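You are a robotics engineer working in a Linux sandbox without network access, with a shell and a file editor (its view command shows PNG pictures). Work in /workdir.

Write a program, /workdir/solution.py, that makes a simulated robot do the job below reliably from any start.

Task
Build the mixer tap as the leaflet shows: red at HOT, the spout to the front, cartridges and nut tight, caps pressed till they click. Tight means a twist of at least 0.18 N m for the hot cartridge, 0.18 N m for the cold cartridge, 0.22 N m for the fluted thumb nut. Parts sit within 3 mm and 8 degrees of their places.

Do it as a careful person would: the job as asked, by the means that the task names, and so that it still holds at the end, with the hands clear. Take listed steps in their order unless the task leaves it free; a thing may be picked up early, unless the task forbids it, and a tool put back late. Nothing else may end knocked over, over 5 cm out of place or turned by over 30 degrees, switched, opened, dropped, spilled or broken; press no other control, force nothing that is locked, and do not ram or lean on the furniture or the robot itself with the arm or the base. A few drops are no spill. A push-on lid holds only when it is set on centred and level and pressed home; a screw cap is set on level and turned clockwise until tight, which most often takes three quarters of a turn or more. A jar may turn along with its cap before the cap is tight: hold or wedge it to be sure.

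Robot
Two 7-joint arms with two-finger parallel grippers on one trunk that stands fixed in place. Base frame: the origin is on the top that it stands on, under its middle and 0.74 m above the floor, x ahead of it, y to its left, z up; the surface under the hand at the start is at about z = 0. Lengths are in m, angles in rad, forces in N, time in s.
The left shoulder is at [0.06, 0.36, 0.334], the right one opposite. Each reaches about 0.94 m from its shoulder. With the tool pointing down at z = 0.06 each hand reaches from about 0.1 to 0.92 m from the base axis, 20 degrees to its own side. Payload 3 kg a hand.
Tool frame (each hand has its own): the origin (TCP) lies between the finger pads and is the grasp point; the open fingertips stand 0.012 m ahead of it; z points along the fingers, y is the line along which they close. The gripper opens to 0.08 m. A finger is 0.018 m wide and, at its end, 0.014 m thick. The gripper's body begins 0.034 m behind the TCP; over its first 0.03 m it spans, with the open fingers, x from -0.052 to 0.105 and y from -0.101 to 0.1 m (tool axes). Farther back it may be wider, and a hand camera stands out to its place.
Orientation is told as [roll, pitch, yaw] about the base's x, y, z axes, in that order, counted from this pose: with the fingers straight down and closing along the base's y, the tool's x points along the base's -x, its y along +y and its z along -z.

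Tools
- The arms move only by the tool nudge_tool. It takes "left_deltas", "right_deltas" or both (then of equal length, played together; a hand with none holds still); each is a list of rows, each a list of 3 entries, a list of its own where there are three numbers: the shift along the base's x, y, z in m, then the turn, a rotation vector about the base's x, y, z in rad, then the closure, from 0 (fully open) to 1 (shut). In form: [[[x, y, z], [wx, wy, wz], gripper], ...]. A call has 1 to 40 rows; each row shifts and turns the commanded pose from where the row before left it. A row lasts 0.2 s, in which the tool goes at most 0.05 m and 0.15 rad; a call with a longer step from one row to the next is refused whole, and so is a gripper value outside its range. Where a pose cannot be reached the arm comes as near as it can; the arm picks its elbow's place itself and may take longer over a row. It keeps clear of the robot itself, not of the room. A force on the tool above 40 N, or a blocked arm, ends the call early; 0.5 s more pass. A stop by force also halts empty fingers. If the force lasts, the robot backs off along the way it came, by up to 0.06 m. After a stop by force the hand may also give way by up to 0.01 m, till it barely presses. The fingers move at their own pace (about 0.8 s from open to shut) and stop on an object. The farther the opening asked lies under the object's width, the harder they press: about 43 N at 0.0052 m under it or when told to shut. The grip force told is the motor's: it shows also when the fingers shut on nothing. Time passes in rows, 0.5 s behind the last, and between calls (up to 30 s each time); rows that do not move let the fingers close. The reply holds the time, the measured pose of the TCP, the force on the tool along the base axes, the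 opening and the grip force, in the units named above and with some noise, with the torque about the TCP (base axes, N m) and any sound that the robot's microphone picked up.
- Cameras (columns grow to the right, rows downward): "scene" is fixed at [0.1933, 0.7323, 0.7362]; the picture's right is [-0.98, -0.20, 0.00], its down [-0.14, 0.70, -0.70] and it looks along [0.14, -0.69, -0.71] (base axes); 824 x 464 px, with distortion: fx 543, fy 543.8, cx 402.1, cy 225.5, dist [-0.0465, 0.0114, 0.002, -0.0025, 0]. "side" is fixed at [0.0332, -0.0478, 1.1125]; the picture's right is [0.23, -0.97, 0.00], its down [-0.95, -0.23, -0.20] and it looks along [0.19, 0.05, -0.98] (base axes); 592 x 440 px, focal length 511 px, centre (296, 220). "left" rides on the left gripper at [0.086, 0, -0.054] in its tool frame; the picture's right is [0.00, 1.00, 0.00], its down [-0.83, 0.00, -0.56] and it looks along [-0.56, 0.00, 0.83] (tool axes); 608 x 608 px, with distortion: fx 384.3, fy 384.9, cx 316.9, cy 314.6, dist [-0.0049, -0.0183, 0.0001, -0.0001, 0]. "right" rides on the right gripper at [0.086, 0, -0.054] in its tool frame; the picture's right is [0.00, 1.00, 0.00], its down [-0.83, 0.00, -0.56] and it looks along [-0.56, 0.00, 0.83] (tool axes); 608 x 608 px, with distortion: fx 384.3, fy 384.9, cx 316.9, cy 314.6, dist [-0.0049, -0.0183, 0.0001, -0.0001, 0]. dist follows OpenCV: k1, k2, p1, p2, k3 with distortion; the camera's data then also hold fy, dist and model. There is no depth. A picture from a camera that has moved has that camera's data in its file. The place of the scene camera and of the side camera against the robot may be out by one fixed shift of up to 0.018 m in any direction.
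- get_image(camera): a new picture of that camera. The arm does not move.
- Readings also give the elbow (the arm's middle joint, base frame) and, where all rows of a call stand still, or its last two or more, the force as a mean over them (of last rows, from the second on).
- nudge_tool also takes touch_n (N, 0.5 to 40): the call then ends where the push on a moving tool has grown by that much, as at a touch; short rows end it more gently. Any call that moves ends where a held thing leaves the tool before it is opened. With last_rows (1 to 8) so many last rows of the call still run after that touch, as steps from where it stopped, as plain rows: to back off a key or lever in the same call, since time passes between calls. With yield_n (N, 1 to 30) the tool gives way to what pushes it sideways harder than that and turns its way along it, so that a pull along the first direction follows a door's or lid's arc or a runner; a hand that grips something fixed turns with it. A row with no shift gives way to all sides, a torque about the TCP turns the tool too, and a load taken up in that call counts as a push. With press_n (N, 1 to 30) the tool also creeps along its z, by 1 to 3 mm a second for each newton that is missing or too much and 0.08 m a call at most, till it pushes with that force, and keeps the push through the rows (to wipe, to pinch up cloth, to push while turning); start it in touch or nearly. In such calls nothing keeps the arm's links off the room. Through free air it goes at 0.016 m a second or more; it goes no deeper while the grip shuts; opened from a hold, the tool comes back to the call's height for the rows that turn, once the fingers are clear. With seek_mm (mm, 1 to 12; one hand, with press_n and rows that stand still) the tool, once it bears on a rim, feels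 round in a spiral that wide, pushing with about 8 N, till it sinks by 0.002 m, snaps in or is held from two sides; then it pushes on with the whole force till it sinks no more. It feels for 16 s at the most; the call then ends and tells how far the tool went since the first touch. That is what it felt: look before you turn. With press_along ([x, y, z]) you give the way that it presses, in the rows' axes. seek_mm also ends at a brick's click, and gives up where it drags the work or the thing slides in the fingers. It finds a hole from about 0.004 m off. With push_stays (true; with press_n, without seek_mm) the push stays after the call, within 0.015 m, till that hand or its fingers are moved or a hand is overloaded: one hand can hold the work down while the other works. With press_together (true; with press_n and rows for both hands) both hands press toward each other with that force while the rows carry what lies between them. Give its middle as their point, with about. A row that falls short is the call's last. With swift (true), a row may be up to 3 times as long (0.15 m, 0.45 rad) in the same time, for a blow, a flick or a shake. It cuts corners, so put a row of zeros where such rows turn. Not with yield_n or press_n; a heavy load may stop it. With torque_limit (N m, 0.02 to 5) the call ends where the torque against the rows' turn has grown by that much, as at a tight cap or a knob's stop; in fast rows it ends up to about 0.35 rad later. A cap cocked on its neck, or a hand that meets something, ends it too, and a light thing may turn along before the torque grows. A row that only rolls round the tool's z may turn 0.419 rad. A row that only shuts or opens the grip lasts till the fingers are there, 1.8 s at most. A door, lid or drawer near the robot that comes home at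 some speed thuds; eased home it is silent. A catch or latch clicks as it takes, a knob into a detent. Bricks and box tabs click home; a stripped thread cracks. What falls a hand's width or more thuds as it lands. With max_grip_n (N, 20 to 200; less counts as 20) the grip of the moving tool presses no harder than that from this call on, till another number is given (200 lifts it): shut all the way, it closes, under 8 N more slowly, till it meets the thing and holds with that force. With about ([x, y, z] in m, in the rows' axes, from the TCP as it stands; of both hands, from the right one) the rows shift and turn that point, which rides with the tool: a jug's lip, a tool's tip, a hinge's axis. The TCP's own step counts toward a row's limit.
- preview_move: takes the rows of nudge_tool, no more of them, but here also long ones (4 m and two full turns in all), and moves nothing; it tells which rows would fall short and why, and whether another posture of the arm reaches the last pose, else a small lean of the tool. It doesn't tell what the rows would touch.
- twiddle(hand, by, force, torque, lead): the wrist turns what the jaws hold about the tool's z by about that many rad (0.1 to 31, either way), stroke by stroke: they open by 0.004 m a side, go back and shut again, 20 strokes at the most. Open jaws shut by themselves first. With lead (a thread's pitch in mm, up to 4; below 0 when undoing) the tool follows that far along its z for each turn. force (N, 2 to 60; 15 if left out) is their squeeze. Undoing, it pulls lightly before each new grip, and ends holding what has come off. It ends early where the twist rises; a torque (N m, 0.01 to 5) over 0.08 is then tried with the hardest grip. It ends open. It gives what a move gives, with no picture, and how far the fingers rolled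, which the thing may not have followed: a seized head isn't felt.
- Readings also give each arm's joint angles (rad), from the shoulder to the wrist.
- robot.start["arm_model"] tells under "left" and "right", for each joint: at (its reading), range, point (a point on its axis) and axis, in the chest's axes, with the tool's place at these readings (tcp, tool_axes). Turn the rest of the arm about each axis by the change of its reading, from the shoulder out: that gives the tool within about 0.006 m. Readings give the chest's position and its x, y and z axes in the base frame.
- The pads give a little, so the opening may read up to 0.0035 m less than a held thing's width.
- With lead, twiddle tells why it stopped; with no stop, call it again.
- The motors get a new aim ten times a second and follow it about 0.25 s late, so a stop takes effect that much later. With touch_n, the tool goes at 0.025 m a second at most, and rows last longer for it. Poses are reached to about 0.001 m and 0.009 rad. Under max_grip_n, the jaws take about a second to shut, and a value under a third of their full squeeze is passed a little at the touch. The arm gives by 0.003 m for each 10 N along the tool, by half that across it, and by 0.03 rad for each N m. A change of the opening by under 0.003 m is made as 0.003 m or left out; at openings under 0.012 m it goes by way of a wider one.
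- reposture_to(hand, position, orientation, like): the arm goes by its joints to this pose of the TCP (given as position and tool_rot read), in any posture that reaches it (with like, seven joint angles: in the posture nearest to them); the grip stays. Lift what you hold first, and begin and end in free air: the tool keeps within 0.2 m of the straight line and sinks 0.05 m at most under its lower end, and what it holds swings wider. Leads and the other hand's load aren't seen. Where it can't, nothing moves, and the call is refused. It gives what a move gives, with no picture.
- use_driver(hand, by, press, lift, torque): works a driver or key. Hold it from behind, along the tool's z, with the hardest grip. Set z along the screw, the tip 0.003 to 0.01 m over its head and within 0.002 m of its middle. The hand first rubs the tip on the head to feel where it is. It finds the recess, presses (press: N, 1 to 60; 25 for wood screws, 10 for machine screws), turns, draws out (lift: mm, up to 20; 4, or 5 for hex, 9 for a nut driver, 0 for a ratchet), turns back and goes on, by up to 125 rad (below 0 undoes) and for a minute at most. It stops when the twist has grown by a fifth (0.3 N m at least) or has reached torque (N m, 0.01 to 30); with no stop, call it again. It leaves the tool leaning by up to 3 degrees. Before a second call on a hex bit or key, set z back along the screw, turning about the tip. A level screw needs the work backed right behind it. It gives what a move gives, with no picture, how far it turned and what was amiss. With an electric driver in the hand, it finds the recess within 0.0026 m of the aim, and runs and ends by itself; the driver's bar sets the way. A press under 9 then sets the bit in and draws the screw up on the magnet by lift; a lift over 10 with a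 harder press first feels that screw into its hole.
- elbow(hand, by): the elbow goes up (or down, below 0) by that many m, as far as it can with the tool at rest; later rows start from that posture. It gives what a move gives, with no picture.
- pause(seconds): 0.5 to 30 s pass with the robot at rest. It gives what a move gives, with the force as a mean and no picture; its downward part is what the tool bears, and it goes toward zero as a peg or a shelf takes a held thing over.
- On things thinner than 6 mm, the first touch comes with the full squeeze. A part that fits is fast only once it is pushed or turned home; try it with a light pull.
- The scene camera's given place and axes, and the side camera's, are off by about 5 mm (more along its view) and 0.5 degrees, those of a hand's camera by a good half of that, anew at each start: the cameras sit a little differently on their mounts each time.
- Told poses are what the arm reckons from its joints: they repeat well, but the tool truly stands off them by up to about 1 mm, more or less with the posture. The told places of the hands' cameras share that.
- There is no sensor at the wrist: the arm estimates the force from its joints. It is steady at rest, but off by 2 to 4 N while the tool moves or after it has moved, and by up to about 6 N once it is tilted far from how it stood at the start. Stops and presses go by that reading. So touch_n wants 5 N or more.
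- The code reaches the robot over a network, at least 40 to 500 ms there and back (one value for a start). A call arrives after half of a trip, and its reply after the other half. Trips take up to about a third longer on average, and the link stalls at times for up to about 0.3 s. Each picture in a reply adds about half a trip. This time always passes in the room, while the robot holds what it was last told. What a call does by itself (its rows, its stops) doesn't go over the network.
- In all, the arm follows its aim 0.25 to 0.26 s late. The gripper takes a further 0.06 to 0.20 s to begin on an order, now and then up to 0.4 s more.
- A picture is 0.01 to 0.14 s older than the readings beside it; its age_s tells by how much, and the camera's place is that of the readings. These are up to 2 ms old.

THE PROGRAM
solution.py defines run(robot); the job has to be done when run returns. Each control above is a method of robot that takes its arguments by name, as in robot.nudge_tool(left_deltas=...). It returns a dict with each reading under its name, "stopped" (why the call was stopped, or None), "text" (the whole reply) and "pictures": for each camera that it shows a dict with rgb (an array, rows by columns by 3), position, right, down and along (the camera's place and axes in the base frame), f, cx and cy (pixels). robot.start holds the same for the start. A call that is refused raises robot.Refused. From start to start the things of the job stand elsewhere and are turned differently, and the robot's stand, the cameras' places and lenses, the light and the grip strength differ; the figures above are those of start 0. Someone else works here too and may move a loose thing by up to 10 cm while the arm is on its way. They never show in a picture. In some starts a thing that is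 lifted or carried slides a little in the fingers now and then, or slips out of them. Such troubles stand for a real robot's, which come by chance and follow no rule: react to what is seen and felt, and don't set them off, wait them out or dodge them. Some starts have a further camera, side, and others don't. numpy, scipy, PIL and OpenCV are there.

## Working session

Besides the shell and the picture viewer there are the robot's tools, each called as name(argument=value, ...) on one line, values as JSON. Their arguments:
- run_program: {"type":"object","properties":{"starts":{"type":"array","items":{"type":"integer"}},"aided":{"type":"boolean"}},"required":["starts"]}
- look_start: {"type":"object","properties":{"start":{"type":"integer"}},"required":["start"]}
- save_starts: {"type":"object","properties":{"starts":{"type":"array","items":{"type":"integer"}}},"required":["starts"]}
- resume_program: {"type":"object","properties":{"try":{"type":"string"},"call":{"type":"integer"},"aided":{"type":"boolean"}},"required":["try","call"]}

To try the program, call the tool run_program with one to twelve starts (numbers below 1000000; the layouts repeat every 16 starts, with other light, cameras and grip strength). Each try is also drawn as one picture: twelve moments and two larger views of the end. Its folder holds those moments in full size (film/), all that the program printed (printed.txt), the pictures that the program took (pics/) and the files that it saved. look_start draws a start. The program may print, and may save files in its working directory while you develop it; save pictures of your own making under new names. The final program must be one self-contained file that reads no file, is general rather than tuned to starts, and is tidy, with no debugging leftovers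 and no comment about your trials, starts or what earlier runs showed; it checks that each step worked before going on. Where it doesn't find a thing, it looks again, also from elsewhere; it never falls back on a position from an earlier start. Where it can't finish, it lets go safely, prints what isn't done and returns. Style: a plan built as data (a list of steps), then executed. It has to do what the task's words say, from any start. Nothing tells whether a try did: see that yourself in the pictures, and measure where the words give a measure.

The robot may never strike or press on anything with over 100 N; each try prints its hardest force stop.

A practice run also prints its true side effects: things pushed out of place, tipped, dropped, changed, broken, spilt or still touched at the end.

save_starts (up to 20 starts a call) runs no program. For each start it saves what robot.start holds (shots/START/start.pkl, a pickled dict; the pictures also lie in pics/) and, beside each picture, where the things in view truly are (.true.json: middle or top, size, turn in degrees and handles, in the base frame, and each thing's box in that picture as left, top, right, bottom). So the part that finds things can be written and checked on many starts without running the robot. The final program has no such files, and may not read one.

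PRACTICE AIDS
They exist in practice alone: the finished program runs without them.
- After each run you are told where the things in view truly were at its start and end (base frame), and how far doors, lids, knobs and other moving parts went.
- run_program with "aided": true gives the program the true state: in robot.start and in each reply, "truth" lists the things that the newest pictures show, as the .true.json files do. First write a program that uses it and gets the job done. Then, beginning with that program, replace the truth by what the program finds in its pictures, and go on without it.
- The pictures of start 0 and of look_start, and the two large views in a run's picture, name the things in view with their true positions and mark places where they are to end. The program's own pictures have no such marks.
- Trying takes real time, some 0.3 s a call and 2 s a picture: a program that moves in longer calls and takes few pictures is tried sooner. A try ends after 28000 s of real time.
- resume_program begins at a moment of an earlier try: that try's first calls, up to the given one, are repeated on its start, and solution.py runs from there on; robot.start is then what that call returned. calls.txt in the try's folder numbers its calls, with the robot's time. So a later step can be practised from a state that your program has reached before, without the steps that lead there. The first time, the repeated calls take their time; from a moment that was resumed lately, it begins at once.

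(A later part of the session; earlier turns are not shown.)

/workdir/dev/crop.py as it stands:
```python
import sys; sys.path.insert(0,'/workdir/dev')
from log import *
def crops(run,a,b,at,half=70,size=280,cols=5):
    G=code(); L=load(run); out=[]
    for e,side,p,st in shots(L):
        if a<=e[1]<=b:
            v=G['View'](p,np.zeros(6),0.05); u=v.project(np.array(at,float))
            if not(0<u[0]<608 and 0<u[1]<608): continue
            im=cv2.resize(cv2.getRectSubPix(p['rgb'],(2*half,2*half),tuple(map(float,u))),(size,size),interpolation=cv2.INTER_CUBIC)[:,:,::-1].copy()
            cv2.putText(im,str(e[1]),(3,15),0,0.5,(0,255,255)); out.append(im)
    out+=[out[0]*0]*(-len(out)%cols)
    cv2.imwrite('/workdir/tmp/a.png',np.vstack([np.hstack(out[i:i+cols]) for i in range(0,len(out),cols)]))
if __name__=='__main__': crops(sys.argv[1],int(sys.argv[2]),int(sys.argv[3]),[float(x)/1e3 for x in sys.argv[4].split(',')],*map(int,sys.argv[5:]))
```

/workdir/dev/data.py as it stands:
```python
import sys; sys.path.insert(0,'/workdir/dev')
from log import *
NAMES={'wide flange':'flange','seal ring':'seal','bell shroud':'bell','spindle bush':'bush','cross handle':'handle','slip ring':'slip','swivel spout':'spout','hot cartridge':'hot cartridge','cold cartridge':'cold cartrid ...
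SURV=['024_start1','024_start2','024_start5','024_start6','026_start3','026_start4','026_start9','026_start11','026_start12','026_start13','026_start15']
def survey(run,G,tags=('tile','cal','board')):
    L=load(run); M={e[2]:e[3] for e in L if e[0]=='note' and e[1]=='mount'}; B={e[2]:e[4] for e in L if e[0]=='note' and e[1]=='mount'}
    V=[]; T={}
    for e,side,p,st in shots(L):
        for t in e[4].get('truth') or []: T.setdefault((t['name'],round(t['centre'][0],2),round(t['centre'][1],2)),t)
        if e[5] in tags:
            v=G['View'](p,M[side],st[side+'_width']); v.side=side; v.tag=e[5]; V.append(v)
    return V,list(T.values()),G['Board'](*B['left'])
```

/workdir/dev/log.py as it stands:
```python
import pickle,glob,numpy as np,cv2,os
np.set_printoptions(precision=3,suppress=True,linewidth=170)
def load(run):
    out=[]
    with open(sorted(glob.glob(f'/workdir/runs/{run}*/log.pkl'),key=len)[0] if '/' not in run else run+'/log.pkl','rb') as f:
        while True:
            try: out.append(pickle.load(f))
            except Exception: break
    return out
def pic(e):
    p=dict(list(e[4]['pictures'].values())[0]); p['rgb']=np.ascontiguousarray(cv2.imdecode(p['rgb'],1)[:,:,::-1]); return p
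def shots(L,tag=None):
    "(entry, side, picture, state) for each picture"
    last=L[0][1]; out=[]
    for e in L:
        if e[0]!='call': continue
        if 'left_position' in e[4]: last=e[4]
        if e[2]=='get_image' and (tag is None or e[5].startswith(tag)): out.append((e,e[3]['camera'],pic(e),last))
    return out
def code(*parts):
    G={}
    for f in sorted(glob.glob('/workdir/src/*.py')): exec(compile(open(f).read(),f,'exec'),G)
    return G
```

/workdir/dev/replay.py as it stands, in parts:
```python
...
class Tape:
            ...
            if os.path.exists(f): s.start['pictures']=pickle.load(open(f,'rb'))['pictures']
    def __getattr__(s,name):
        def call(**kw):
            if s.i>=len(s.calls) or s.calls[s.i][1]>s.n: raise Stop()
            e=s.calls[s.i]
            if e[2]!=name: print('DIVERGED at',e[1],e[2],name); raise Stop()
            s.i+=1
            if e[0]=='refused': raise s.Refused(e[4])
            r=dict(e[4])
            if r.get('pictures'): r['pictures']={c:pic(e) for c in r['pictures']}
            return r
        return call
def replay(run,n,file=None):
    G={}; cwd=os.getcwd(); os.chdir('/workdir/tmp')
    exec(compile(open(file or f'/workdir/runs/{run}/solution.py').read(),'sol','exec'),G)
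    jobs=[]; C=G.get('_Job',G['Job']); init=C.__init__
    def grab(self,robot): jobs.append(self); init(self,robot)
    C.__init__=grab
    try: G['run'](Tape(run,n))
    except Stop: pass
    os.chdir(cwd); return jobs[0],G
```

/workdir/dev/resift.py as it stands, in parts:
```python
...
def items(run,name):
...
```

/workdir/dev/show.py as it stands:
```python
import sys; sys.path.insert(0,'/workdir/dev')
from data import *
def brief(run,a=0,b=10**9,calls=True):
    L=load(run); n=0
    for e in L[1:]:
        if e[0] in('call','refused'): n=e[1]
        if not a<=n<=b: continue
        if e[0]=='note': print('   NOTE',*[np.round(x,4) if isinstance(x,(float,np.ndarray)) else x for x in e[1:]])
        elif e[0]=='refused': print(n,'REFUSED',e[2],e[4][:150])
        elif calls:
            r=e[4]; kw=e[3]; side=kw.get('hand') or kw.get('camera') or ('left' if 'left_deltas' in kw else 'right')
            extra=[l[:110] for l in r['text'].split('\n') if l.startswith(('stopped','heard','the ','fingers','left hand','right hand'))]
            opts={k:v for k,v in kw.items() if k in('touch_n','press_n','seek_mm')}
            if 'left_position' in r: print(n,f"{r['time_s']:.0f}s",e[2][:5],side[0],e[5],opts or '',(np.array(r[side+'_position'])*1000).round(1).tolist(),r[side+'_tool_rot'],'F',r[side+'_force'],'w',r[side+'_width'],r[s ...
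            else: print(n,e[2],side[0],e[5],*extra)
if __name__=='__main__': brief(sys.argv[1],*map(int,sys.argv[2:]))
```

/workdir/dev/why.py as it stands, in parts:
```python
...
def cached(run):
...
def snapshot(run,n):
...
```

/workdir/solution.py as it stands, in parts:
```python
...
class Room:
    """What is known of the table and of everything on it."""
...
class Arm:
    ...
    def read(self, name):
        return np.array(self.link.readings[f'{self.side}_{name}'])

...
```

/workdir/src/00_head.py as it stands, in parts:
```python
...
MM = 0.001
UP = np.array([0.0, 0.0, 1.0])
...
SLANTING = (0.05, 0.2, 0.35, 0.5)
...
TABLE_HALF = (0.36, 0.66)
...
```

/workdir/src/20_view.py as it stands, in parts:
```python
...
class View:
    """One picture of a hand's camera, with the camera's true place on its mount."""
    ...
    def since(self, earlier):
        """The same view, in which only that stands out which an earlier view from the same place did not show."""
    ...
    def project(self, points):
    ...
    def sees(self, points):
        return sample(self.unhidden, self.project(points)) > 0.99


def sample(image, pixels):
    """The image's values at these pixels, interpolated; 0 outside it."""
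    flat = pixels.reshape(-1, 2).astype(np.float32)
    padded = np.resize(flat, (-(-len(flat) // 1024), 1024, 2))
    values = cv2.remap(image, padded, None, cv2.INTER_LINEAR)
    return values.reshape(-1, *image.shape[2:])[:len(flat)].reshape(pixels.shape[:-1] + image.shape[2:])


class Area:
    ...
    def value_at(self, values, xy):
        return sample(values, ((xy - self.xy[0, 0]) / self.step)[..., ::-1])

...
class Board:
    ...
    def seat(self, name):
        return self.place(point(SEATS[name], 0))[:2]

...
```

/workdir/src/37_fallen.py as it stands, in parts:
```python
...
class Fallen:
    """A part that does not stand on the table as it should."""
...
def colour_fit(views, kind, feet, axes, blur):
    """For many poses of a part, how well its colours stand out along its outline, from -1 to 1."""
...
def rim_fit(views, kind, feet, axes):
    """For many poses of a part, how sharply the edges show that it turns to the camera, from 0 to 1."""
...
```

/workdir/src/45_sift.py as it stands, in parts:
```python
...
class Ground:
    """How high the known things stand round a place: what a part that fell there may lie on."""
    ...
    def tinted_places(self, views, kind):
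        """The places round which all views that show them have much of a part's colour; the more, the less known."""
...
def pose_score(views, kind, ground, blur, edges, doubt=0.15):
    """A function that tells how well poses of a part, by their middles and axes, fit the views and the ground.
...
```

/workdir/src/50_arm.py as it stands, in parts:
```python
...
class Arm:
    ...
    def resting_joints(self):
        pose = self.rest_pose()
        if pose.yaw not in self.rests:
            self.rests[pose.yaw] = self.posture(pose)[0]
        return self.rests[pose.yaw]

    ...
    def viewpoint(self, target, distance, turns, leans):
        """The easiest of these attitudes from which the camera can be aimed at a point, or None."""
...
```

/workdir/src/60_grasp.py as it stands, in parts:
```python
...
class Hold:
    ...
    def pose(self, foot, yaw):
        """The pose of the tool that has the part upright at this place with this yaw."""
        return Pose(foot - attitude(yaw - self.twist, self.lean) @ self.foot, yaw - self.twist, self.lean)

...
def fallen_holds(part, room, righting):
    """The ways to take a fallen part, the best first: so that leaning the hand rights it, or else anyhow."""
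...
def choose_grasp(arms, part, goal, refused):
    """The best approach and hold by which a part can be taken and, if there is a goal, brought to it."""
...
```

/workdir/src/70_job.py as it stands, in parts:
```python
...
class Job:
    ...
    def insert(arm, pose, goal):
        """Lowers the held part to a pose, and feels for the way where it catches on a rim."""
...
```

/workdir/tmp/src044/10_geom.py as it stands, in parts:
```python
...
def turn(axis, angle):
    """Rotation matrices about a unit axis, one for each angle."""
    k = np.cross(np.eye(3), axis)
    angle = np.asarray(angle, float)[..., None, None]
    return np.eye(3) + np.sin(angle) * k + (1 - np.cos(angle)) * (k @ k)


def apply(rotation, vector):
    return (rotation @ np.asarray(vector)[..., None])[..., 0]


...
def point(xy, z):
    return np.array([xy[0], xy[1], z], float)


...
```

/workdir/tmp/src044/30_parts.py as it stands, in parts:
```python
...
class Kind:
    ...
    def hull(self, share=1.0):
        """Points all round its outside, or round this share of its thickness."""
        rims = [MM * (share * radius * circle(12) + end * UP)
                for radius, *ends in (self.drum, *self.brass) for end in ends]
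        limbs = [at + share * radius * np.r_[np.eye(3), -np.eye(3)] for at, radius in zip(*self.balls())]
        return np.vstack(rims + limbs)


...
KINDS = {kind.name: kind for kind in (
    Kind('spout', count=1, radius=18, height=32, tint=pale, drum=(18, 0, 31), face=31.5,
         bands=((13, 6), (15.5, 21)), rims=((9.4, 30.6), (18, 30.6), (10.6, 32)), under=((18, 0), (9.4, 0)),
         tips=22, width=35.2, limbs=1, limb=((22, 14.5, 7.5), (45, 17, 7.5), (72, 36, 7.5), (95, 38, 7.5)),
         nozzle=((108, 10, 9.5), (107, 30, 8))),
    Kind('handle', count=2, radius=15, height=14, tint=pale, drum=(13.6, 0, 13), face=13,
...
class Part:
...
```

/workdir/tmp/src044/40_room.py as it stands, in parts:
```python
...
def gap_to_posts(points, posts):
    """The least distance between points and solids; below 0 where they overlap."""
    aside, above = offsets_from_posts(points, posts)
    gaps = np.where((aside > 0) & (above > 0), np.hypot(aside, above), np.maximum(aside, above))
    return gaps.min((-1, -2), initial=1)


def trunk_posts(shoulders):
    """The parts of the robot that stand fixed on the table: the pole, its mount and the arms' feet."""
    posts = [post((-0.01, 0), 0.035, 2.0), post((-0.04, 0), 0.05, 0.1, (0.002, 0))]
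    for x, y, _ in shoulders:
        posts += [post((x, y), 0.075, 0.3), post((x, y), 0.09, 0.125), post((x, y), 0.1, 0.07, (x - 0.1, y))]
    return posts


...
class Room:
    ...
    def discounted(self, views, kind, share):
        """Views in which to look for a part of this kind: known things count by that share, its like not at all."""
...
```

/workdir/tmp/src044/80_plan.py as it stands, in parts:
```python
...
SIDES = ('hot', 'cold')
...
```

View /workdir/tmp/b.png

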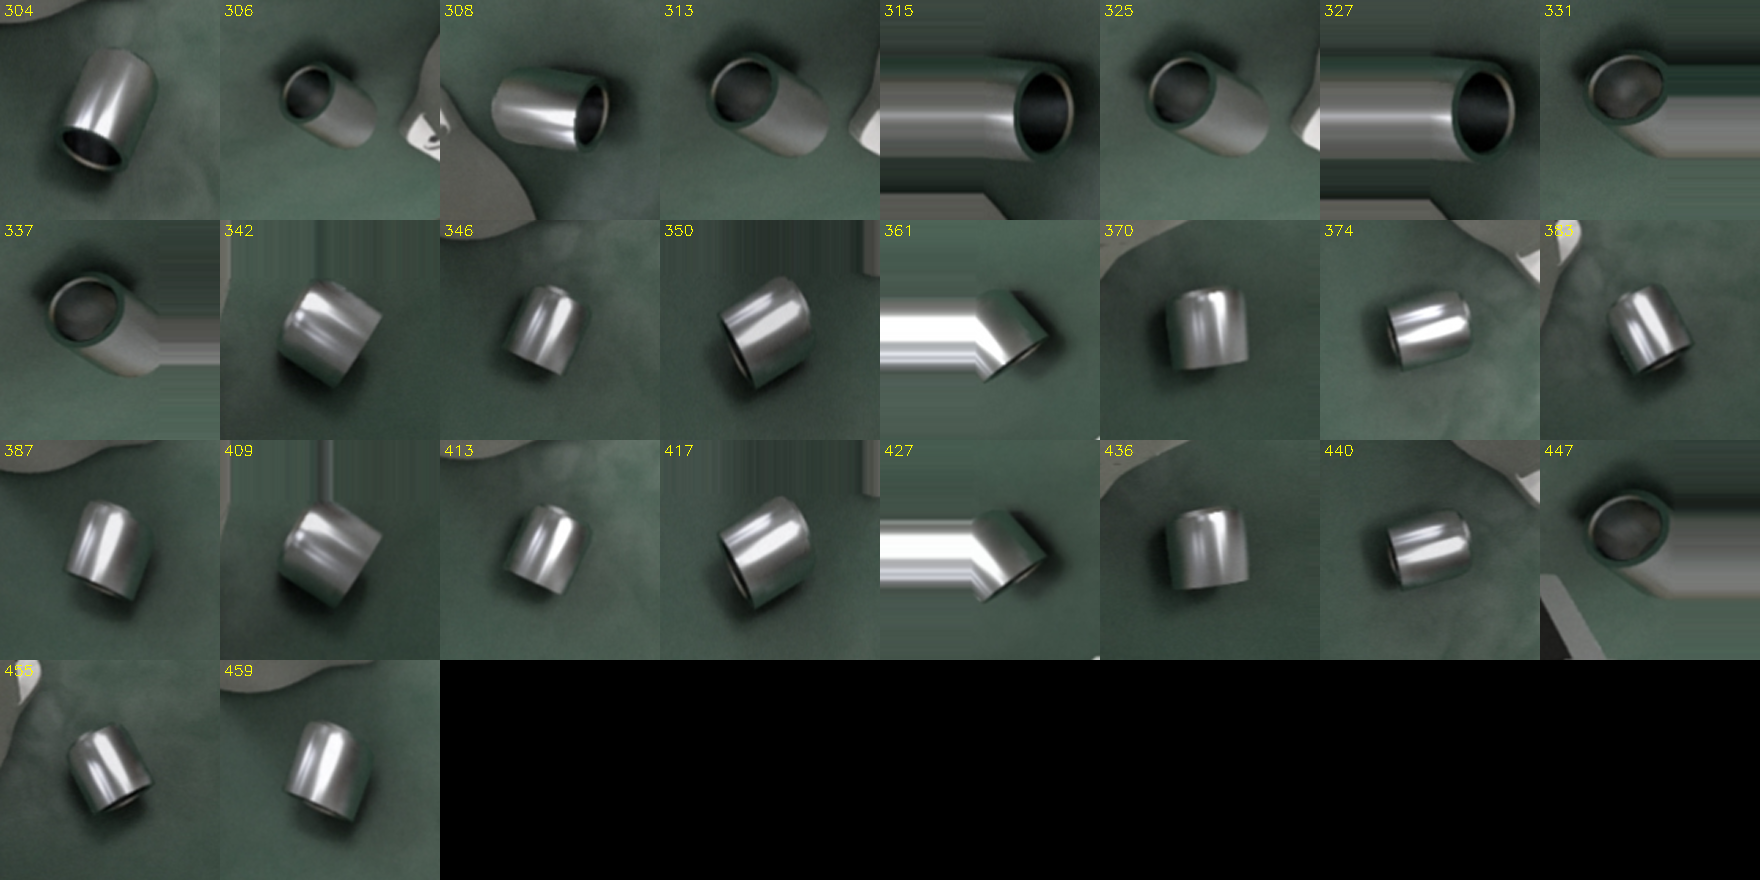

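View /workdir/tmp/a.png

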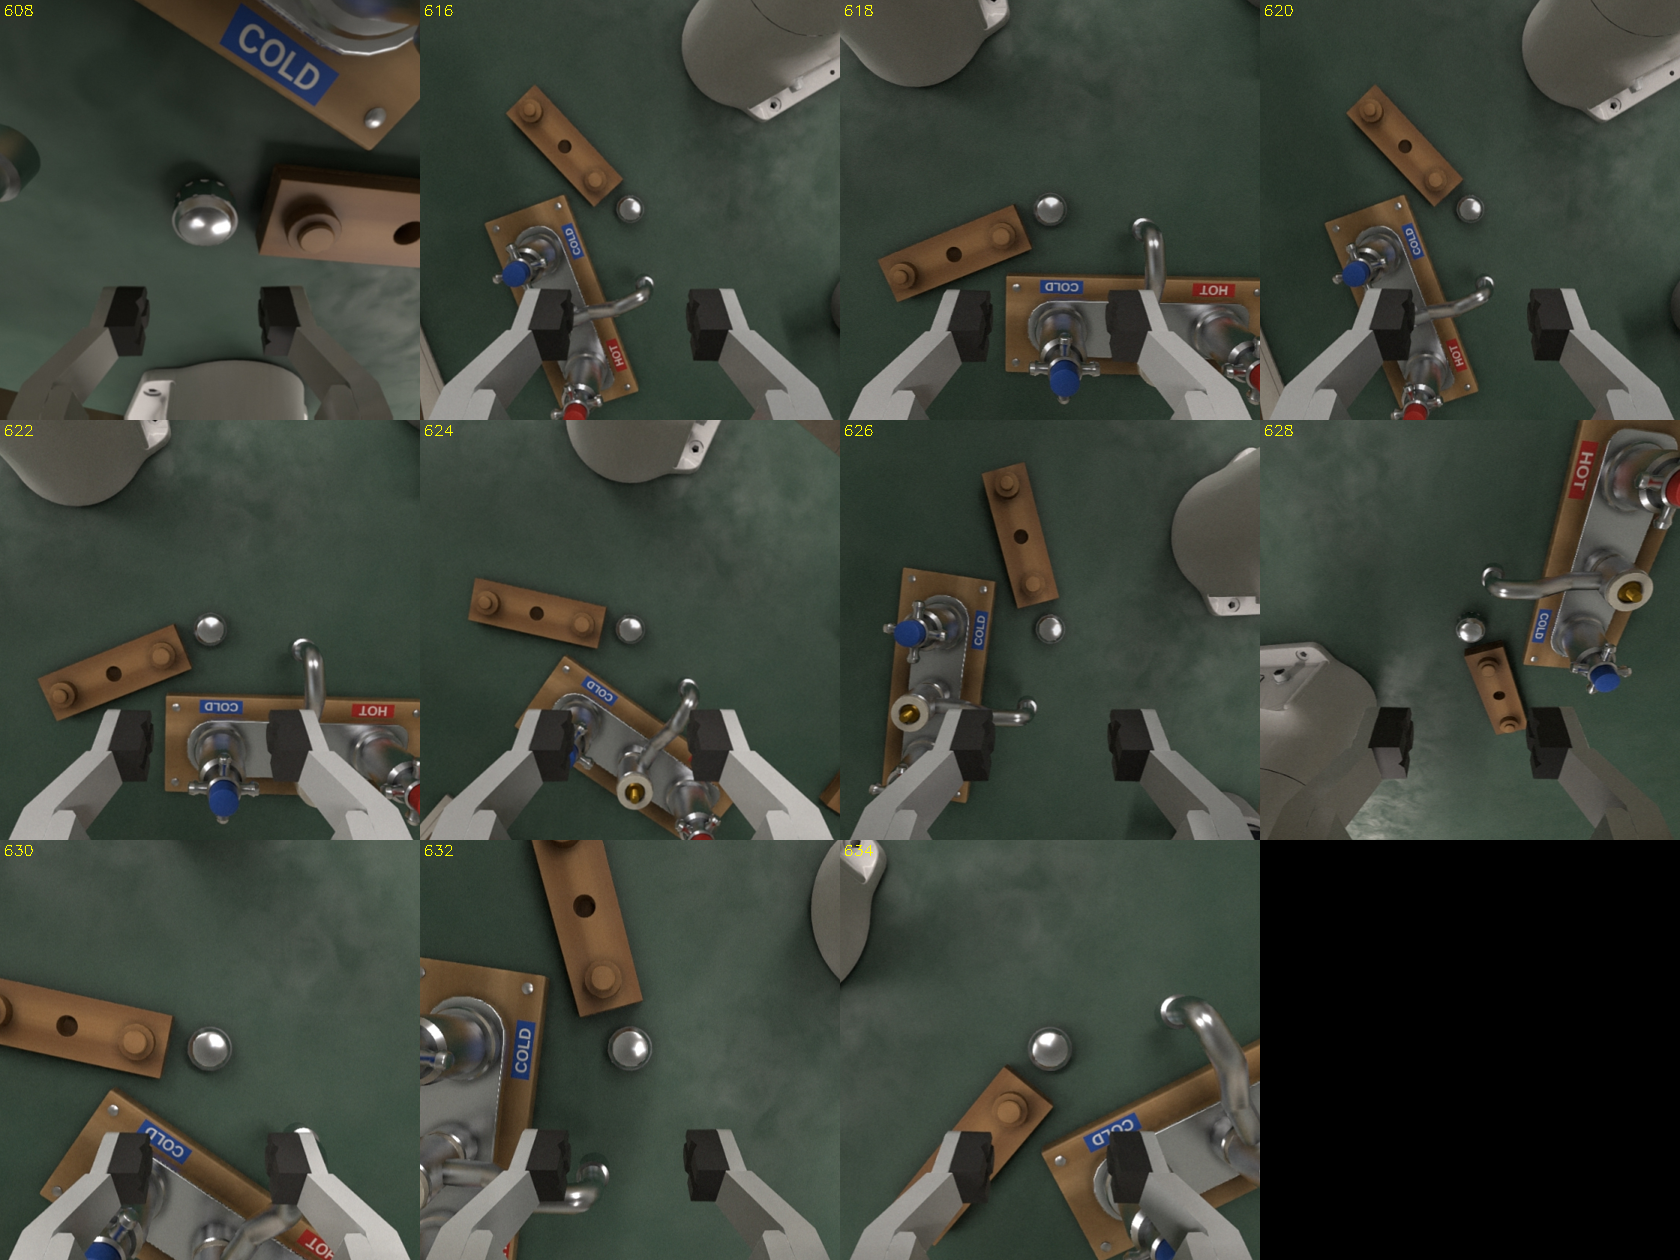

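```bash
cd /workdir && python dev/show.py 047_start46 585 599 | cut -c1-200; python - <<'EOF'
import sys; sys.path.insert(0,'dev')
from log import *
for run in ['047_start%d'%s for s in range(44,54)]:
    L=load(run); seen={}
    for e in L:
        if e[0]=='call' and e[4].get('truth'):
            for t in e[4]['truth']:
                if not any(w in t['name'] for w in('flange','seal','bell','bush','handle','slip','spout','cartridge','cap','nut')): seen.setdefault(t['name'],[]).append((e[1],t['centre']))
    print(run,{k:(v[0],v[-1]) for k,v in seen.items()}); break
L=load('047_start46')
for e in L:
    if e[0]=='call' and 592<=e[1]<=595 and e[2]=='nudge_tool': print(e[1],np.round([r[0] for r in list(e[3].values())[0]][:7],4)*1e3)
EOF
python dev/crop.py 047_start46 500 603 260,-300,16 200 300 6
```

```text
585 1449s nudge r done spout  [369.8, -130.8, 160.0] [0.004, -0.002, -0.718] F [0.6, -2.0, 2.1] w 0.0535 0.1
586 1452s repos r done spout  [284.7, -399.9, 160.2] [0.005, 0.499, -0.258] F [1.5, -1.8, 2.7] w 0.0535 0.1
587 preview_move r done spout
588 1456s nudge r done spout {'touch_n': 8} [285.0, -399.5, 93.6] [0.002, 0.499, -0.26] F [1.3, -0.5, 2.1] w 0.0535 0.2
589 get_image r pre slip ring
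   NOTE pre slip ring [ 0.285 -0.399  0.024] 1.8326 [ 0.282 -0.399  0.024] 1.8326 0.6348 0.96
590 1458s nudge r pre slip ring  [282.1, -399.3, 68.8] [0.002, 0.499, -0.26] F [1.2, -1.6, 2.7] w 0.0535 0.0
591 1460s nudge r pre slip ring {'touch_n': 6} [282.2, -399.4, 38.8] [0.002, 0.499, -0.26] F [0.9, -1.3, 2.3] w 0.0535 0.0
592 1462s nudge r pre slip ring  [282.1, -399.4, 38.8] [0.001, 0.498, -0.26] F [1.0, -1.4, 2.5] w 0.0328 43.1
593 preview_move r carry slip ring
594 1471s nudge r carry slip ring  [369.6, -129.5, 114.5] [0.0, 0.501, 0.698] F [1.4, -2.5, 1.7] w 0.0328 43.6
595 1474s nudge r insert slip ring {'touch_n': 6} [369.9, -129.3, 92.7] [-0.002, 0.501, 0.696] F [0.4, -2.7, 4.2] w 0.0328 42.9
   NOTE in slip ring 0.0779 0.077
596 1476s nudge r insert slip ring  [369.8, -129.4, 91.4] [-0.002, 0.501, 0.696] F [1.7, -3.1, 1.9] w 0.0418 0.0
597 1478s nudge r insert slip ring  [369.5, -129.7, 131.6] [-0.002, 0.499, 0.696] F [0.2, -3.1, 2.0] w 0.0418 0.1
598 get_image r done slip ring
599 1479s nudge r done slip ring  [369.8, -129.5, 146.8] [-0.002, 0.499, 0.696] F [0.2, -2.8, 1.5] w 0.0418 0.1
047_start44 {}
592 [[0. 0. 0.]]
594 [[  0.    0.    0. ]
 [  6.3   9.4 -12. ]
 [  8.7   8.6   0. ]
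 [ 10.3   8.1   0. ]
 [ 11.5   7.7   5. ]
 [  6.2   3.7  16.3]
 [  6.2   3.7  16.3]]
595 [[ 0.   0.  -1.9]
 [ 0.   0.  -1.9]
 [ 0.   0.  -1.9]
 [ 0.   0.  -1.9]
 [ 0.   0.  -1.9]
 [ 0.   0.  -1.9]
 [ 0.   0.  -1.9]]
```

View /workdir/tmp/a.png

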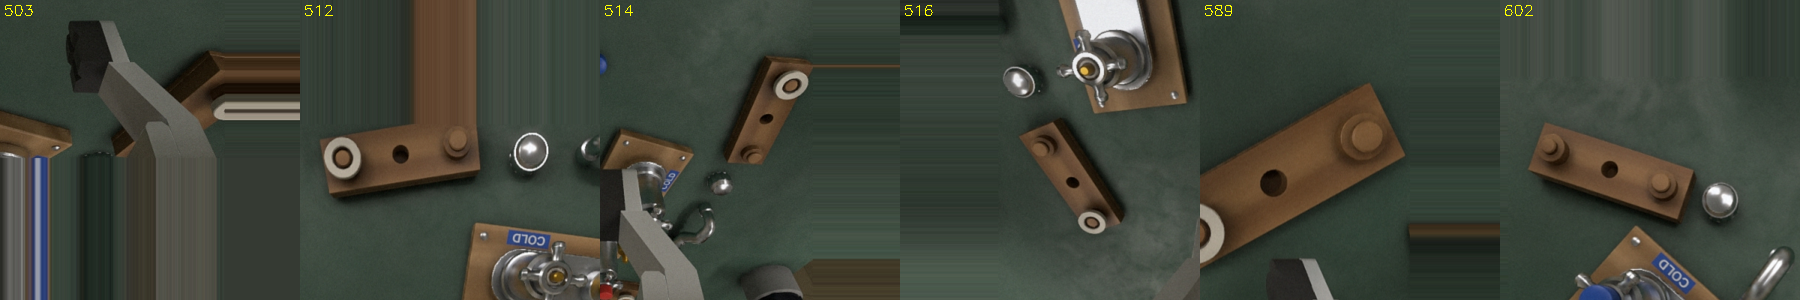

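```bash
cd /workdir && cat > tmp/q24.py <<'EOF'
import sys,resource; sys.path.insert(0,'dev')
import replay as R
run,n=sys.argv[1],int(sys.argv[2])
src=open(f'/workdir/runs/{run}/solution.py').read()+'''
import resource
_ts=Room.take_stock
def ts(self,views,area,wanted):
    _ts(self,views,area,wanted); print('stock',area.xy.mean((0,1)).round(2),[r.xy.round(3) for r in self.racks],'peak MB',resource.getrusage(0).ru_maxrss//1024,flush=True)
Room.take_stock=ts
_lo=locate
def locate(*a):
    r=_lo(*a); print('locate peak MB',resource.getrusage(0).ru_maxrss//1024,flush=True); return r
'''
open(f'/workdir/tmp/sol_{run}.py','w').write(src)
j,G=R.replay(run,n,f'/workdir/tmp/sol_{run}.py'); print('end',resource.getrusage(0).ru_maxrss//1024)
EOF
(OMP_NUM_THREADS=1 python tmp/q24.py 047_start46 335 > tmp/p1.txt 2>&1 &); OMP_NUM_THREADS=1 python tmp/q24.py 047_start51 640 > tmp/p2.txt 2>&1; sleep 20; cut -c1-170 tmp/p1.txt; echo; cut -c1-170 tmp/p2.txt
```

```text
Traceback (most recent call last):
  File "/workdir/tmp/q24.py", line 15, in <module>
    j,G=R.replay(run,n,f'/workdir/tmp/sol_{run}.py'); print('end',resource.getrusage(0).ru_maxrss//1024)
        ~~~~~~~~^^^^^^^^^^^^^^^^^^^^^^^^^^^^^^^^^^^^
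  File "/workdir/dev/replay.py", line 29, in replay
    try: G['run'](Tape(run,n))
         ~~~~~~~~^^^^^^^^^^^^^
  File "sol", line 2592, in run
  File "sol", line 2541, in run
  File "sol", line 2591, in <lambda>
  File "sol", line 2567, in __init__
KeyError: 'pictures'

Traceback (most recent call last):
  File "/workdir/tmp/q24.py", line 15, in <module>
    j,G=R.replay(run,n,f'/workdir/tmp/sol_{run}.py'); print('end',resource.getrusage(0).ru_maxrss//1024)
        ~~~~~~~~^^^^^^^^^^^^^^^^^^^^^^^^^^^^^^^^^^^^
  File "/workdir/dev/replay.py", line 29, in replay
    try: G['run'](Tape(run,n))
         ~~~~~~~~^^^^^^^^^^^^^
  File "sol", line 2592, in run
  File "sol", line 2541, in run
  File "sol", line 2591, in <lambda>
  File "sol", line 2567, in __init__
KeyError: 'pictures'
```

```bash
cd /workdir && python dev/notes.py 047_start47 | cut -c1-130 | grep -v "^[0-9]* \(pinch\|gauge\)" | grep -A26 "drop blue"; echo; python dev/notes.py 047_start51 | cut -c1-130 | grep -v "^[0-9]* \(pinch\|gauge\)" | grep -A22 "drop seal"
```

```text
687 drop blue cap 9 16
688 TROUBLE the blue cap slipped out of the left hand
702 sift blue cap 1.25>1.18 [386, -87, 5] t180 | true [370, 148, 99] t0
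702 plan blue cap right [384, -91, 14] yaw 7.4 lean 0.0 ASIDE
712 in blue cap 0.2/0.0
728 sift blue cap 1.25>1.19 [440, -350, 5] t180 | true [370, 148, 99] t0
728 plan blue cap right [440, -350, 14] yaw -1.1 lean 0.0 ASIDE
738 in blue cap 0.4/0.0
754 sift blue cap 1.25>1.19 [440, -350, 5] t180 | true [370, 148, 99] t0
754 plan blue cap right [440, -350, 14] yaw 6.2 lean 0.0 ASIDE
764 in blue cap -0.2/0.0
780 sift blue cap 1.25>1.14 [440, -350, 5] t180 | true [370, 148, 99] t0
780 plan blue cap right [440, -350, 14] yaw 0.0 lean 0.0 ASIDE
790 in blue cap -0.1/0.0
806 sift blue cap 1.25>1.19 [440, -351, 5] t180 | true [370, 148, 99] t0
806 plan blue cap right [440, -351, 14] yaw 0.4 lean 0.0 ASIDE
816 in blue cap -0.2/0.0
832 sift blue cap 1.25>1.19 [440, -350, 5] t180 | true [370, 148, 99] t0
832 plan blue cap right [440, -350, 14] yaw 2.0 lean 0.0 ASIDE
842 in blue cap -0.1/0.0
858 sift blue cap 1.25>1.20 [440, -350, 5] t180 | true [370, 148, 99] t0
858 TROUBLE what looks like the blue cap does not come to stand
871 sift blue cap 0.98>0.85 [440, -350, 5] t180 | true [370, 148, 99] t0
871 plan blue cap right [440, -350, 14] yaw 1.0 lean 0.0 ASIDE
881 in blue cap -0.4/0.0
897 sift blue cap 1.24>1.19 [440, -351, 5] t180 | true [370, 148, 99] t0
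897 plan blue cap right [440, -351, 14] yaw -0.8 lean 0.0 ASIDE

112 drop seal 19 24
113 TROUBLE the seal slipped out of the left hand
126 sift seal 1.09>0.80 [380, 228, 3] t0 | true [380, 228, 3] t0
132 sift seal 1.08>0.81 [380, 228, 3] t0 | true [380, 228, 3] t0
132 plan seal left [380, 228, 14] yaw -1.6 lean 0 
137 pre seal [380, 228, 0] [380, 228, 0] face 0.27 | true [380, 228, 3] t0
137 TROUBLE the seal is not where it was
155 sift seal 0.76>0.58 [380, 229, 3] t0 | true [380, 228, 3] t0
161 sift seal 0.59>0.59 [309, 315, 15] t86 | true [380, 228, 3] t0
167 sift seal 0.76>0.57 [380, 228, 3] t0 | true [380, 228, 3] t0
193   new 0.65
193 sift seal 0.54>1.26 [380, 228, 3] t0 | true [380, 228, 3] t0
193 plan seal left [380, 228, 14] yaw -7.9 lean 0 
198 pre seal [380, 228, 0] [380, 227, 0] face 0.27 | true [380, 228, 3] t0
198 TROUBLE the seal is not where it was
216 sift seal 0.73>0.57 [380, 228, 3] t0 | true [380, 228, 3] t0
222 sift seal 0.52>0.80 [281, 304, 36] t50 | true [380, 228, 3] t0
228 sift seal 0.73>0.59 [380, 228, 3] t0 | true [380, 228, 3] t0
253   new 0.65
253 sift seal 0.54>1.26 [380, 228, 3] t0 | true [380, 228, 3] t0
253 plan seal left [380, 228, 14] yaw -1.4 lean 0 
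258 pre seal [380, 228, 0] [380, 227, 0] face 0.23 | true [380, 228, 3] t0
258 TROUBLE the seal is not where it was
```

```bash
cd /workdir && python - <<'EOF'
s=open('dev/replay.py').read()
s=s.replace("    def __getattr__(s,name):","        s.start.setdefault('pictures',{'scene':json.load(open(f'/workdir/runs/{run}/pics/000_scene.json'))})\n    def __getattr__(s,name):",1)
open('dev/replay.py','w').write(s)
EOF
(OMP_NUM_THREADS=1 python tmp/q24.py 047_start46 335 > tmp/p1.txt 2>&1 &); 
cat > tmp/q25.py <<'EOF'
import sys; sys.path.insert(0,'dev')
from why import *
job=cached('040_start26'); room=job.room; room.parts=[]; room.racks=[]
for name in KINDS:
  k=KINDS[name]
  for tilt in (np.pi,np.pi/2):
    axes=turn([1,0,0],tilt); mid=np.array([0.44,-0.35,-((k.hull()-k.middle)@axes[2]).min()])
    p=Fallen(k,mid-axes@k.middle,axes); room.parts=[p]
    H=fallen_holds(p,room,True); w,h=choose_grasp(job.arms,p,None,[])
    print(name,round(np.degrees(tilt)),len(H),sorted({(round(float(q.lean),2),round(float(h.lean),2),round(np.degrees(h.tilt))) for c,q,h in H})[:5],'->',w and (round(float(w.pose.lean),2),round(np.degrees(h.tilt)),round(float(w.cost),1)))
EOF
OMP_NUM_THREADS=1 python tmp/q25.py; grep -n -A12 "def face_shows" src/35_edges.py; cut -c1-170 tmp/p1.txt
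```

```text
spout 180 26 [(-0.55, 0.95, 94), (-0.55, 1.15, 83), (-0.45, 1.0, 97), (-0.45, 1.15, 88), (-0.35, 1.15, 94)] -> (-0.55, 83, 0.1)
spout 90 8 [(-0.55, 0.75, 16), (-0.45, 0.9, 13), (-0.35, 0.9, 18), (-0.2, 1.0, 21), (0.65, -0.5, 24)] -> (-0.2, 21, 0.6)
handle 180 20 [(-0.45, 1.0, 97), (-0.45, 1.15, 88), (-0.35, 1.15, 94), (0.92, -0.55, 96), (0.92, -0.5, 99)] -> (-0.45, 88, 0.2)
handle 90 9 [(-0.55, 0.7, 18), (-0.45, 0.8, 18), (-0.35, 0.9, 18), (-0.2, 0.95, 24), (0.65, -0.5, 24)] -> (1.15, 10, 0.6)
hot cartridge 180 0 [] -> (0.0, 180, 0.0)
hot cartridge 90 3 [(-0.55, 1.0, 1), (-0.45, 1.0, 7), (0.92, -0.5, 9)] -> (-0.45, 7, 0.5)
cold cartridge 180 0 [] -> (0.0, 180, 0.0)
cold cartridge 90 3 [(-0.55, 1.0, 1), (-0.45, 1.0, 7), (0.92, -0.5, 9)] -> (-0.45, 7, 0.5)
flange 180 20 [(-0.45, 1.05, 94), (-0.35, 1.1, 97), (0.92, -0.55, 96)] -> (-0.45, 94, 0.2)
flange 90 9 [(-0.55, 0.8, 13), (-0.45, 0.9, 13), (-0.35, 0.9, 18), (-0.2, 0.95, 24), (0.65, -0.5, 24)] -> (1.05, 10, 0.9)
slip ring 180 0 [] -> (0.0, 180, 0.0)
slip ring 90 4 [(-0.55, 0.6, 24), (-0.35, 0.75, 27), (0.92, -0.25, 23), (1.05, -0.25, 16)] -> (1.05, 16, 0.6)
seal 180 0 [] -> None
seal 90 1 [(1.05, -0.25, 16)] -> (1.05, 16, 0.6)
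bell 180 40 [(-0.55, 0.95, 94), (-0.55, 1.0, 91), (-0.45, 1.0, 97), (0.92, -0.5, 99), (1.05, -0.5, 91)] -> (1.15, 85, 0.0)
bell 90 9 [(-0.55, 1.0, 1), (-0.45, 1.05, 4), (-0.35, 1.1, 7), (-0.2, 1.1, 16), (0.0, 1.15, 24)] -> (-0.45, 4, 0.5)
bush 180 0 [] -> (0.0, 180, 0.0)
bush 90 5 [(-0.45, 0.85, 16), (-0.2, 0.9, 27), (0.65, -0.45, 27), (0.8, -0.45, 18), (0.92, -0.45, 12)] -> (-0.45, 16, 0.6)
red cap 180 0 [] -> (0.0, 180, 0.0)
red cap 90 6 [(-0.45, 0.75, 21), (-0.35, 0.9, 18), (-0.2, 0.9, 27), (0.65, -0.45, 27), (0.8, -0.45, 18)] -> (-0.35, 18, 0.5)
blue cap 180 0 [] -> (0.0, 180, 0.0)
blue cap 90 6 [(-0.45, 0.75, 21), (-0.35, 0.9, 18), (-0.2, 0.9, 27), (0.65, -0.45, 27), (0.8, -0.45, 18)] -> (-0.35, 18, 0.5)
nut 180 16 [(-0.55, 0.9, 97), (0.92, -0.5, 99)] -> (0.92, 99, 0.0)
nut 90 8 [(-0.55, 0.85, 10), (-0.45, 0.9, 13), (-0.35, 0.9, 18), (-0.2, 0.9, 27), (0.65, -0.45, 27)] -> (-0.45, 13, 0.6)
70:def face_shows(view, part):
71-    """How well the upper face of a part stands out where it is taken to be, from -1 to 1."""
72-    kind, ring = part.kind, circle(24)
73-    on, off = np.moveaxis(part.foot + MM * (np.multiply.outer(kind.bands, ring) + kind.face * UP), 1, 0)
74-    seen = view.sees(on) & view.sees(off)
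75-    scores = contrast(kind, *(kind.tint(sample(view.tones, view.project(points))) for points in (on, off)))
76-    return float(np.min(np.sum(scores * seen, 1) / (seen.sum(1) + 1)))
77-
78-
stock [ 0.33 -0.14] [array([0.258, 0.172]), array([ 0.27 , -0.347])] peak MB 455
dropped flange; While trying to set the flange on the hot seat: the flange slipped out of the left hand.
locate peak MB 455
dropped hot cartridge; While trying to set the hot cartridge on the hot seat: the hot cartridge slipped out of the right hand.
locate peak MB 467
```

```bash
cd /workdir && cut -c1-170 tmp/p1.txt | tail -5; OMP_NUM_THREADS=1 python tmp/q24.py 047_start51 640 2>&1 | cut -c1-120 | grep -v While
```

```text
dropped hot cartridge; While trying to set the hot cartridge on the hot seat: the hot cartridge slipped out of the right hand.
locate peak MB 467
While trying to set the hot cartridge on the hot seat: the hot cartridge slipped out of the left hand.
DIVERGED at 215 nudge_tool reposture_to
end 496
stock [0.33 0.07] [array([0.294, 0.352]), array([ 0.129, -0.131])] peak MB 414
locate peak MB 414
locate peak MB 475
locate peak MB 500
stock [0.38 0.23] [array([0.296, 0.352]), array([ 0.129, -0.131])] peak MB 525
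locate peak MB 579
locate peak MB 579
DIVERGED at 163 get_image nudge_tool
end 579
```

```bash
cd /workdir && cat > tmp/q26.py <<'EOF'
import sys; sys.path.insert(0,'dev')
from why import *
run='047_start45'
job=snapshot(run,302); room=job.room; L=load(run)
M={e[2]:np.array(e[3]) for e in L if e[0]=='note' and e[1]=='mount'}
V={}; last=L[0][1]; tags={}
for e in L:
    if e[0]=='call':
        if 'left_position' in e[4]: last=e[4]
        if e[2]=='get_image' and (300<e[1]<400 or e[1]<60) and e[5] in('tile','again'): c=e[3]['camera']; V[e[1]]=View(pic(e),M[c],last[c+'_width']); tags[e[1]]=e[5]
k=KINDS['bell']; mid=np.array([.139,-.25,.021])
if __name__=='__main__':
  print(tags); print([(p.kind.name,(p.foot*1e3).round()) for p in room.parts if norm(p.foot-mid)<0.1])
  g=Ground(room,mid,0.06); print('barred',g.area.value_at(g.barred,mid[:2]),gap_to_posts(mid[None],trunk_posts(room.shoulders)),room.shoulders)
  yaws=np.arange(0,2*np.pi,0.05); A=np.float32(turn(UP,yaws)@turn([0,1,0],np.pi/2)); mids=np.tile(mid,(len(A),1)); f=np.float32(mids-apply(A,k.middle))
  vs=[v for n,v in V.items() if n>300 and v.sees(mid)]
  s=pose_score(vs,k,g,0.7,True)(mids,A); i=s.argmax(); print(s[i],yaws[i])
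  for n,v in V.items():
    if n>300 and v.sees(mid):
        pl=g.tinted_places([v],k); print(n,len(pl),norm(pl-mid[:2],axis=1).min(initial=1).round(3),colour_fit([v],k,f,A,5*MM)[i].round(2),rim_fit([v],k,f,A)[i].round(2))
EOF
OMP_NUM_THREADS=1 python tmp/q26.py
```

```text
DIVERGED at 45 nudge_tool reposture_to
{17: 'tile', 19: 'tile', 21: 'tile', 23: 'tile', 25: 'tile', 27: 'tile', 42: 'tile', 44: 'tile', 304: 'tile', 306: 'tile', 308: 'tile', 311: 'tile', 313: 'tile', 315: 'tile', 317: 'tile', 319: 'tile', 321: 'tile', 323: 'tile', 325: 'tile', 327: 'tile', 329: 'tile', 331: 'tile', 333: 'tile', 335: 'tile', 337: 'tile', 339: 'tile', 342: 'tile', 344: 'tile', 346: 'tile', 348: 'tile', 350: 'tile', 352: 'tile', 356: 'tile', 358: 'tile', 361: 'tile', 363: 'tile', 365: 'tile', 367: 'tile', 370: 'tile', 372: 'tile', 374: 'tile', 376: 'tile', 379: 'tile', 381: 'tile', 383: 'tile', 385: 'tile', 387: 'tile', 389: 'tile', 392: 'tile', 394: 'tile', 397: 'tile', 399: 'tile'}
[('bell', array([ 112., -161.,    0.]))]
barred 0.0 0.0354289481610191 [array([ 0.06 , -0.36 ,  0.334]), array([0.06 , 0.36 , 0.334])]
0.7213829074873948 3.3000000000000003
304 2323 0.0 -0.07 0.41
306 1669 0.0 0.22 0.54
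308 1710 0.0 0.07 0.41
313 1685 0.0 0.29 0.5
315 1343 0.0 -0.15 0.38
325 1691 0.0 0.28 0.51
331 636 0.0 0.2 0.47
337 1298 0.0 0.13 0.5
342 1930 0.0 0.75 0.47
346 2961 0.0 0.61 0.39
350 1621 0.0 0.71 0.36
361 1057 0.0 0.45 0.24
370 2028 0.0 0.79 0.41
374 2334 0.0 0.53 0.25
383 2063 0.0 0.6 0.4
387 1728 0.0 0.72 0.34
```

```bash
cd /workdir && cat > tmp/q27.py <<'EOF'
import sys; sys.path.insert(0,'tmp')
from q26 import *
B=room.board
room.parts=[p for p in room.parts if p.kind.name.split()[-1] not in('flange','seal','cartridge','bell')]
print([(p.kind.name,(p.foot*1e3).round().tolist()) for p in room.parts], room.sides, room.leaflet)
for s in SIDES:
    for n,z in (('flange',24),('seal',46),(s+' cartridge',41)): room.fitted[s,z]=Part(KINDS[n],point(B.seat(s),z*MM))
room.fitted['hot',34]=Part(k,point(B.seat('hot'),0.034))
old=[V[n] for n in V if n<60]; new=[V[n] for n in V if 340<n<360]
print([round(norm(a.origin-b.origin)*1e3,1) for a,b in zip(old,new)])
C=room.discounted([b.since(a) for a,b in zip(old,new)],None,0)
g=Ground(room,[0.33,B.xy[1]],TABLE_HALF)
show=lambda G:print([(round(float(f.score),2),(f.middle*1e3).round().tolist(),round(np.degrees(f.tilt))) for f in G],flush=True)
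for name,vs in (('changes',C),('new',new),('survey',[V[n] for n in V if 360<n<378])):
    D=room.discounted(vs,k,0.5); pl=g.tinted_places(D,k); print(name,len(pl),(norm(pl-mid[:2],axis=1)<0.01).sum(),[round(float(sample(v.unhidden,v.project(mid))),2) for v in D])
    A=np.float32(turn(UP,3.3)@turn([0,1,0],np.pi/2))[None]
    print(pose_score(D,k,g,1,False)(mid[None],A),pose_score(D,k,g,.7,True)(mid[None],A)); show(locate(D,k,g))
EOF
OMP_NUM_THREADS=1 python tmp/q27.py
```

```text
[('slip ring', [191.0, -443.0, 24.0]), ('slip ring', [144.0, 43.0, 24.0]), ('handle', [357.0, 129.0, 0.0]), ('handle', [525.0, -165.0, 0.0]), ('spout', [231.0, 9.0, 0.0]), ('bush', [461.0, -126.0, 0.0]), ('nut', [223.0, -147.0, 0.0]), ('blue cap', [438.0, -491.0, 0.0]), ('bush', [417.0, 57.0, 0.0]), ('red cap', [364.0, 58.0, 0.0])] (np.float64(-0.8300791271359176), np.float64(0.5699208728640823)) [[ 0.578 -0.37 ]
 [ 0.634  0.048]]
[np.float64(1.1), np.float64(1.3), np.float64(0.7), np.float64(0.7), np.float64(1.2), np.float64(1.2), np.float64(0.8), np.float64(0.7)]
changes 1766 140 [1.0, 0.0, 1.0, 0.0, 1.0, 0.0, 0.0, 0.0]
[0.185] [0.378]
[(0.44, [138.0, -248.0, 21.0], 82), (0.38, [138.0, -270.0, 28.0], 44), (0.35, [135.0, -227.0, 25.0], 97), (0.26, [122.0, -243.0, 33.0], 69)]
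new 72297 140 [1.0, 0.0, 1.0, 0.0, 1.0, 0.0, 0.0, 0.0]
[0.204] [0.413]
[(0.42, [140.0, -250.0, 20.0], 82), (0.38, [134.0, -228.0, 23.0], 87), (0.36, [357.0, -171.0, 48.0], 57), (0.31, [358.0, -99.0, 47.0], 58)]
survey 68569 100 [1.0, 0.0, 0.0, 0.0, 1.0, 0.0, 1.0, 0.0]
[0.163] [0.409]
[(0.44, [139.0, -252.0, 20.0], 87), (0.34, [135.0, -230.0, 23.0], 81), (0.32, [357.0, -174.0, 49.0], 69), (0.26, [145.0, 45.0, 52.0], 7)]
```

```bash
cd /workdir && cat > tmp/q28.py <<'EOF'
import sys; sys.path.insert(0,'dev')
from why import *
job=snapshot('047_start45',302); room=job.room; room.parts=[]; room.racks=[]
k=KINDS['bell']
for a in job.arms:
    job.link.readings[a.side+'_joint angles']=a.resting_joints()
for mid in ([.139,-.25],[.2,-.33],[.17,-.44],[.1,-.22],[.07,-.07],[.22,-.36]):
  mid=np.array(mid+[.021]); print(mid)
  for yaw in (3.3,4.8):
    A=turn(UP,yaw)@turn([0,1,0],np.pi/2); p=Fallen(k,mid-A@k.middle,A); room.parts=[p]
    w,h=choose_grasp(job.arms,p,None,[]); print('  ',w and (w.arm.side,round(w.pose.yaw,1),w.pose.lean,round(w.cost,1),round(h.tilt,1)))
  for d in (0.22,0.3,0.38):
    print('  ',d,[''.join(a.side[0] for a in job.arms if a.viewpoint(mid,d,y+np.array([0,-.3,.3,-.7,.7]),SLANTING)) for y in (0,1.8,-1.8)])
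EOF
OMP_NUM_THREADS=1 python tmp/q28.py
```

```text
[ 0.139 -0.25   0.021]
   ('right', np.float64(1.7), np.float64(0.92), np.float64(2.6), np.float64(1.6))
   ('right', np.float64(1.1), np.float64(0.92), np.float64(2.3), np.float64(1.6))
   0.22 ['', '', '']
   0.3 ['', '', '']
   0.38 ['r', 'r', 'lr']
[ 0.2   -0.33   0.021]
   ('right', np.float64(0.2), np.float64(0.92), np.float64(1.2), np.float64(1.6))
   ('right', np.float64(0.1), np.float64(0.92), np.float64(0.3), np.float64(1.6))
   0.22 ['', '', '']
   0.3 ['', '', '']
   0.38 ['r', 'r', 'lr']
[ 0.17  -0.44   0.021]
   ('right', np.float64(-1.4), np.float64(0.92), np.float64(2.5), np.float64(1.6))
   ('right', np.float64(-1.5), np.float64(1.05), np.float64(3.9), np.float64(0.0))
   0.22 ['', '', '']
   0.3 ['', '', '']
   0.38 ['r', 'r', 'r']
[ 0.1   -0.22   0.021]
   ('right', np.float64(1.2), np.float64(0.92), np.float64(1.0), np.float64(1.6))
   ('right', np.float64(1.1), np.float64(0.92), np.float64(1.1), np.float64(1.6))
   0.22 ['', '', '']
   0.3 ['', '', '']
   0.38 ['r', 'r', '']
[ 0.07  -0.07   0.021]
   ('left', np.float64(-0.4), np.float64(0.92), np.float64(1.2), np.float64(1.6))
   ('left', np.float64(-0.4), np.float64(0.92), np.float64(0.9), np.float64(1.6))
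   0.22 ['', '', 'r']
   0.3 ['', 'r', 'r']
   0.38 ['r', 'r', '']
[ 0.22  -0.36   0.021]
   ('right', np.float64(0.2), np.float64(0.92), np.float64(0.1), np.float64(1.6))
   ('right', np.float64(0.1), np.float64(0.92), np.float64(0.1), np.float64(1.6))
   0.22 ['r', '', '']
   0.3 ['r', '', '']
   0.38 ['r', 'r', 'lr']
```

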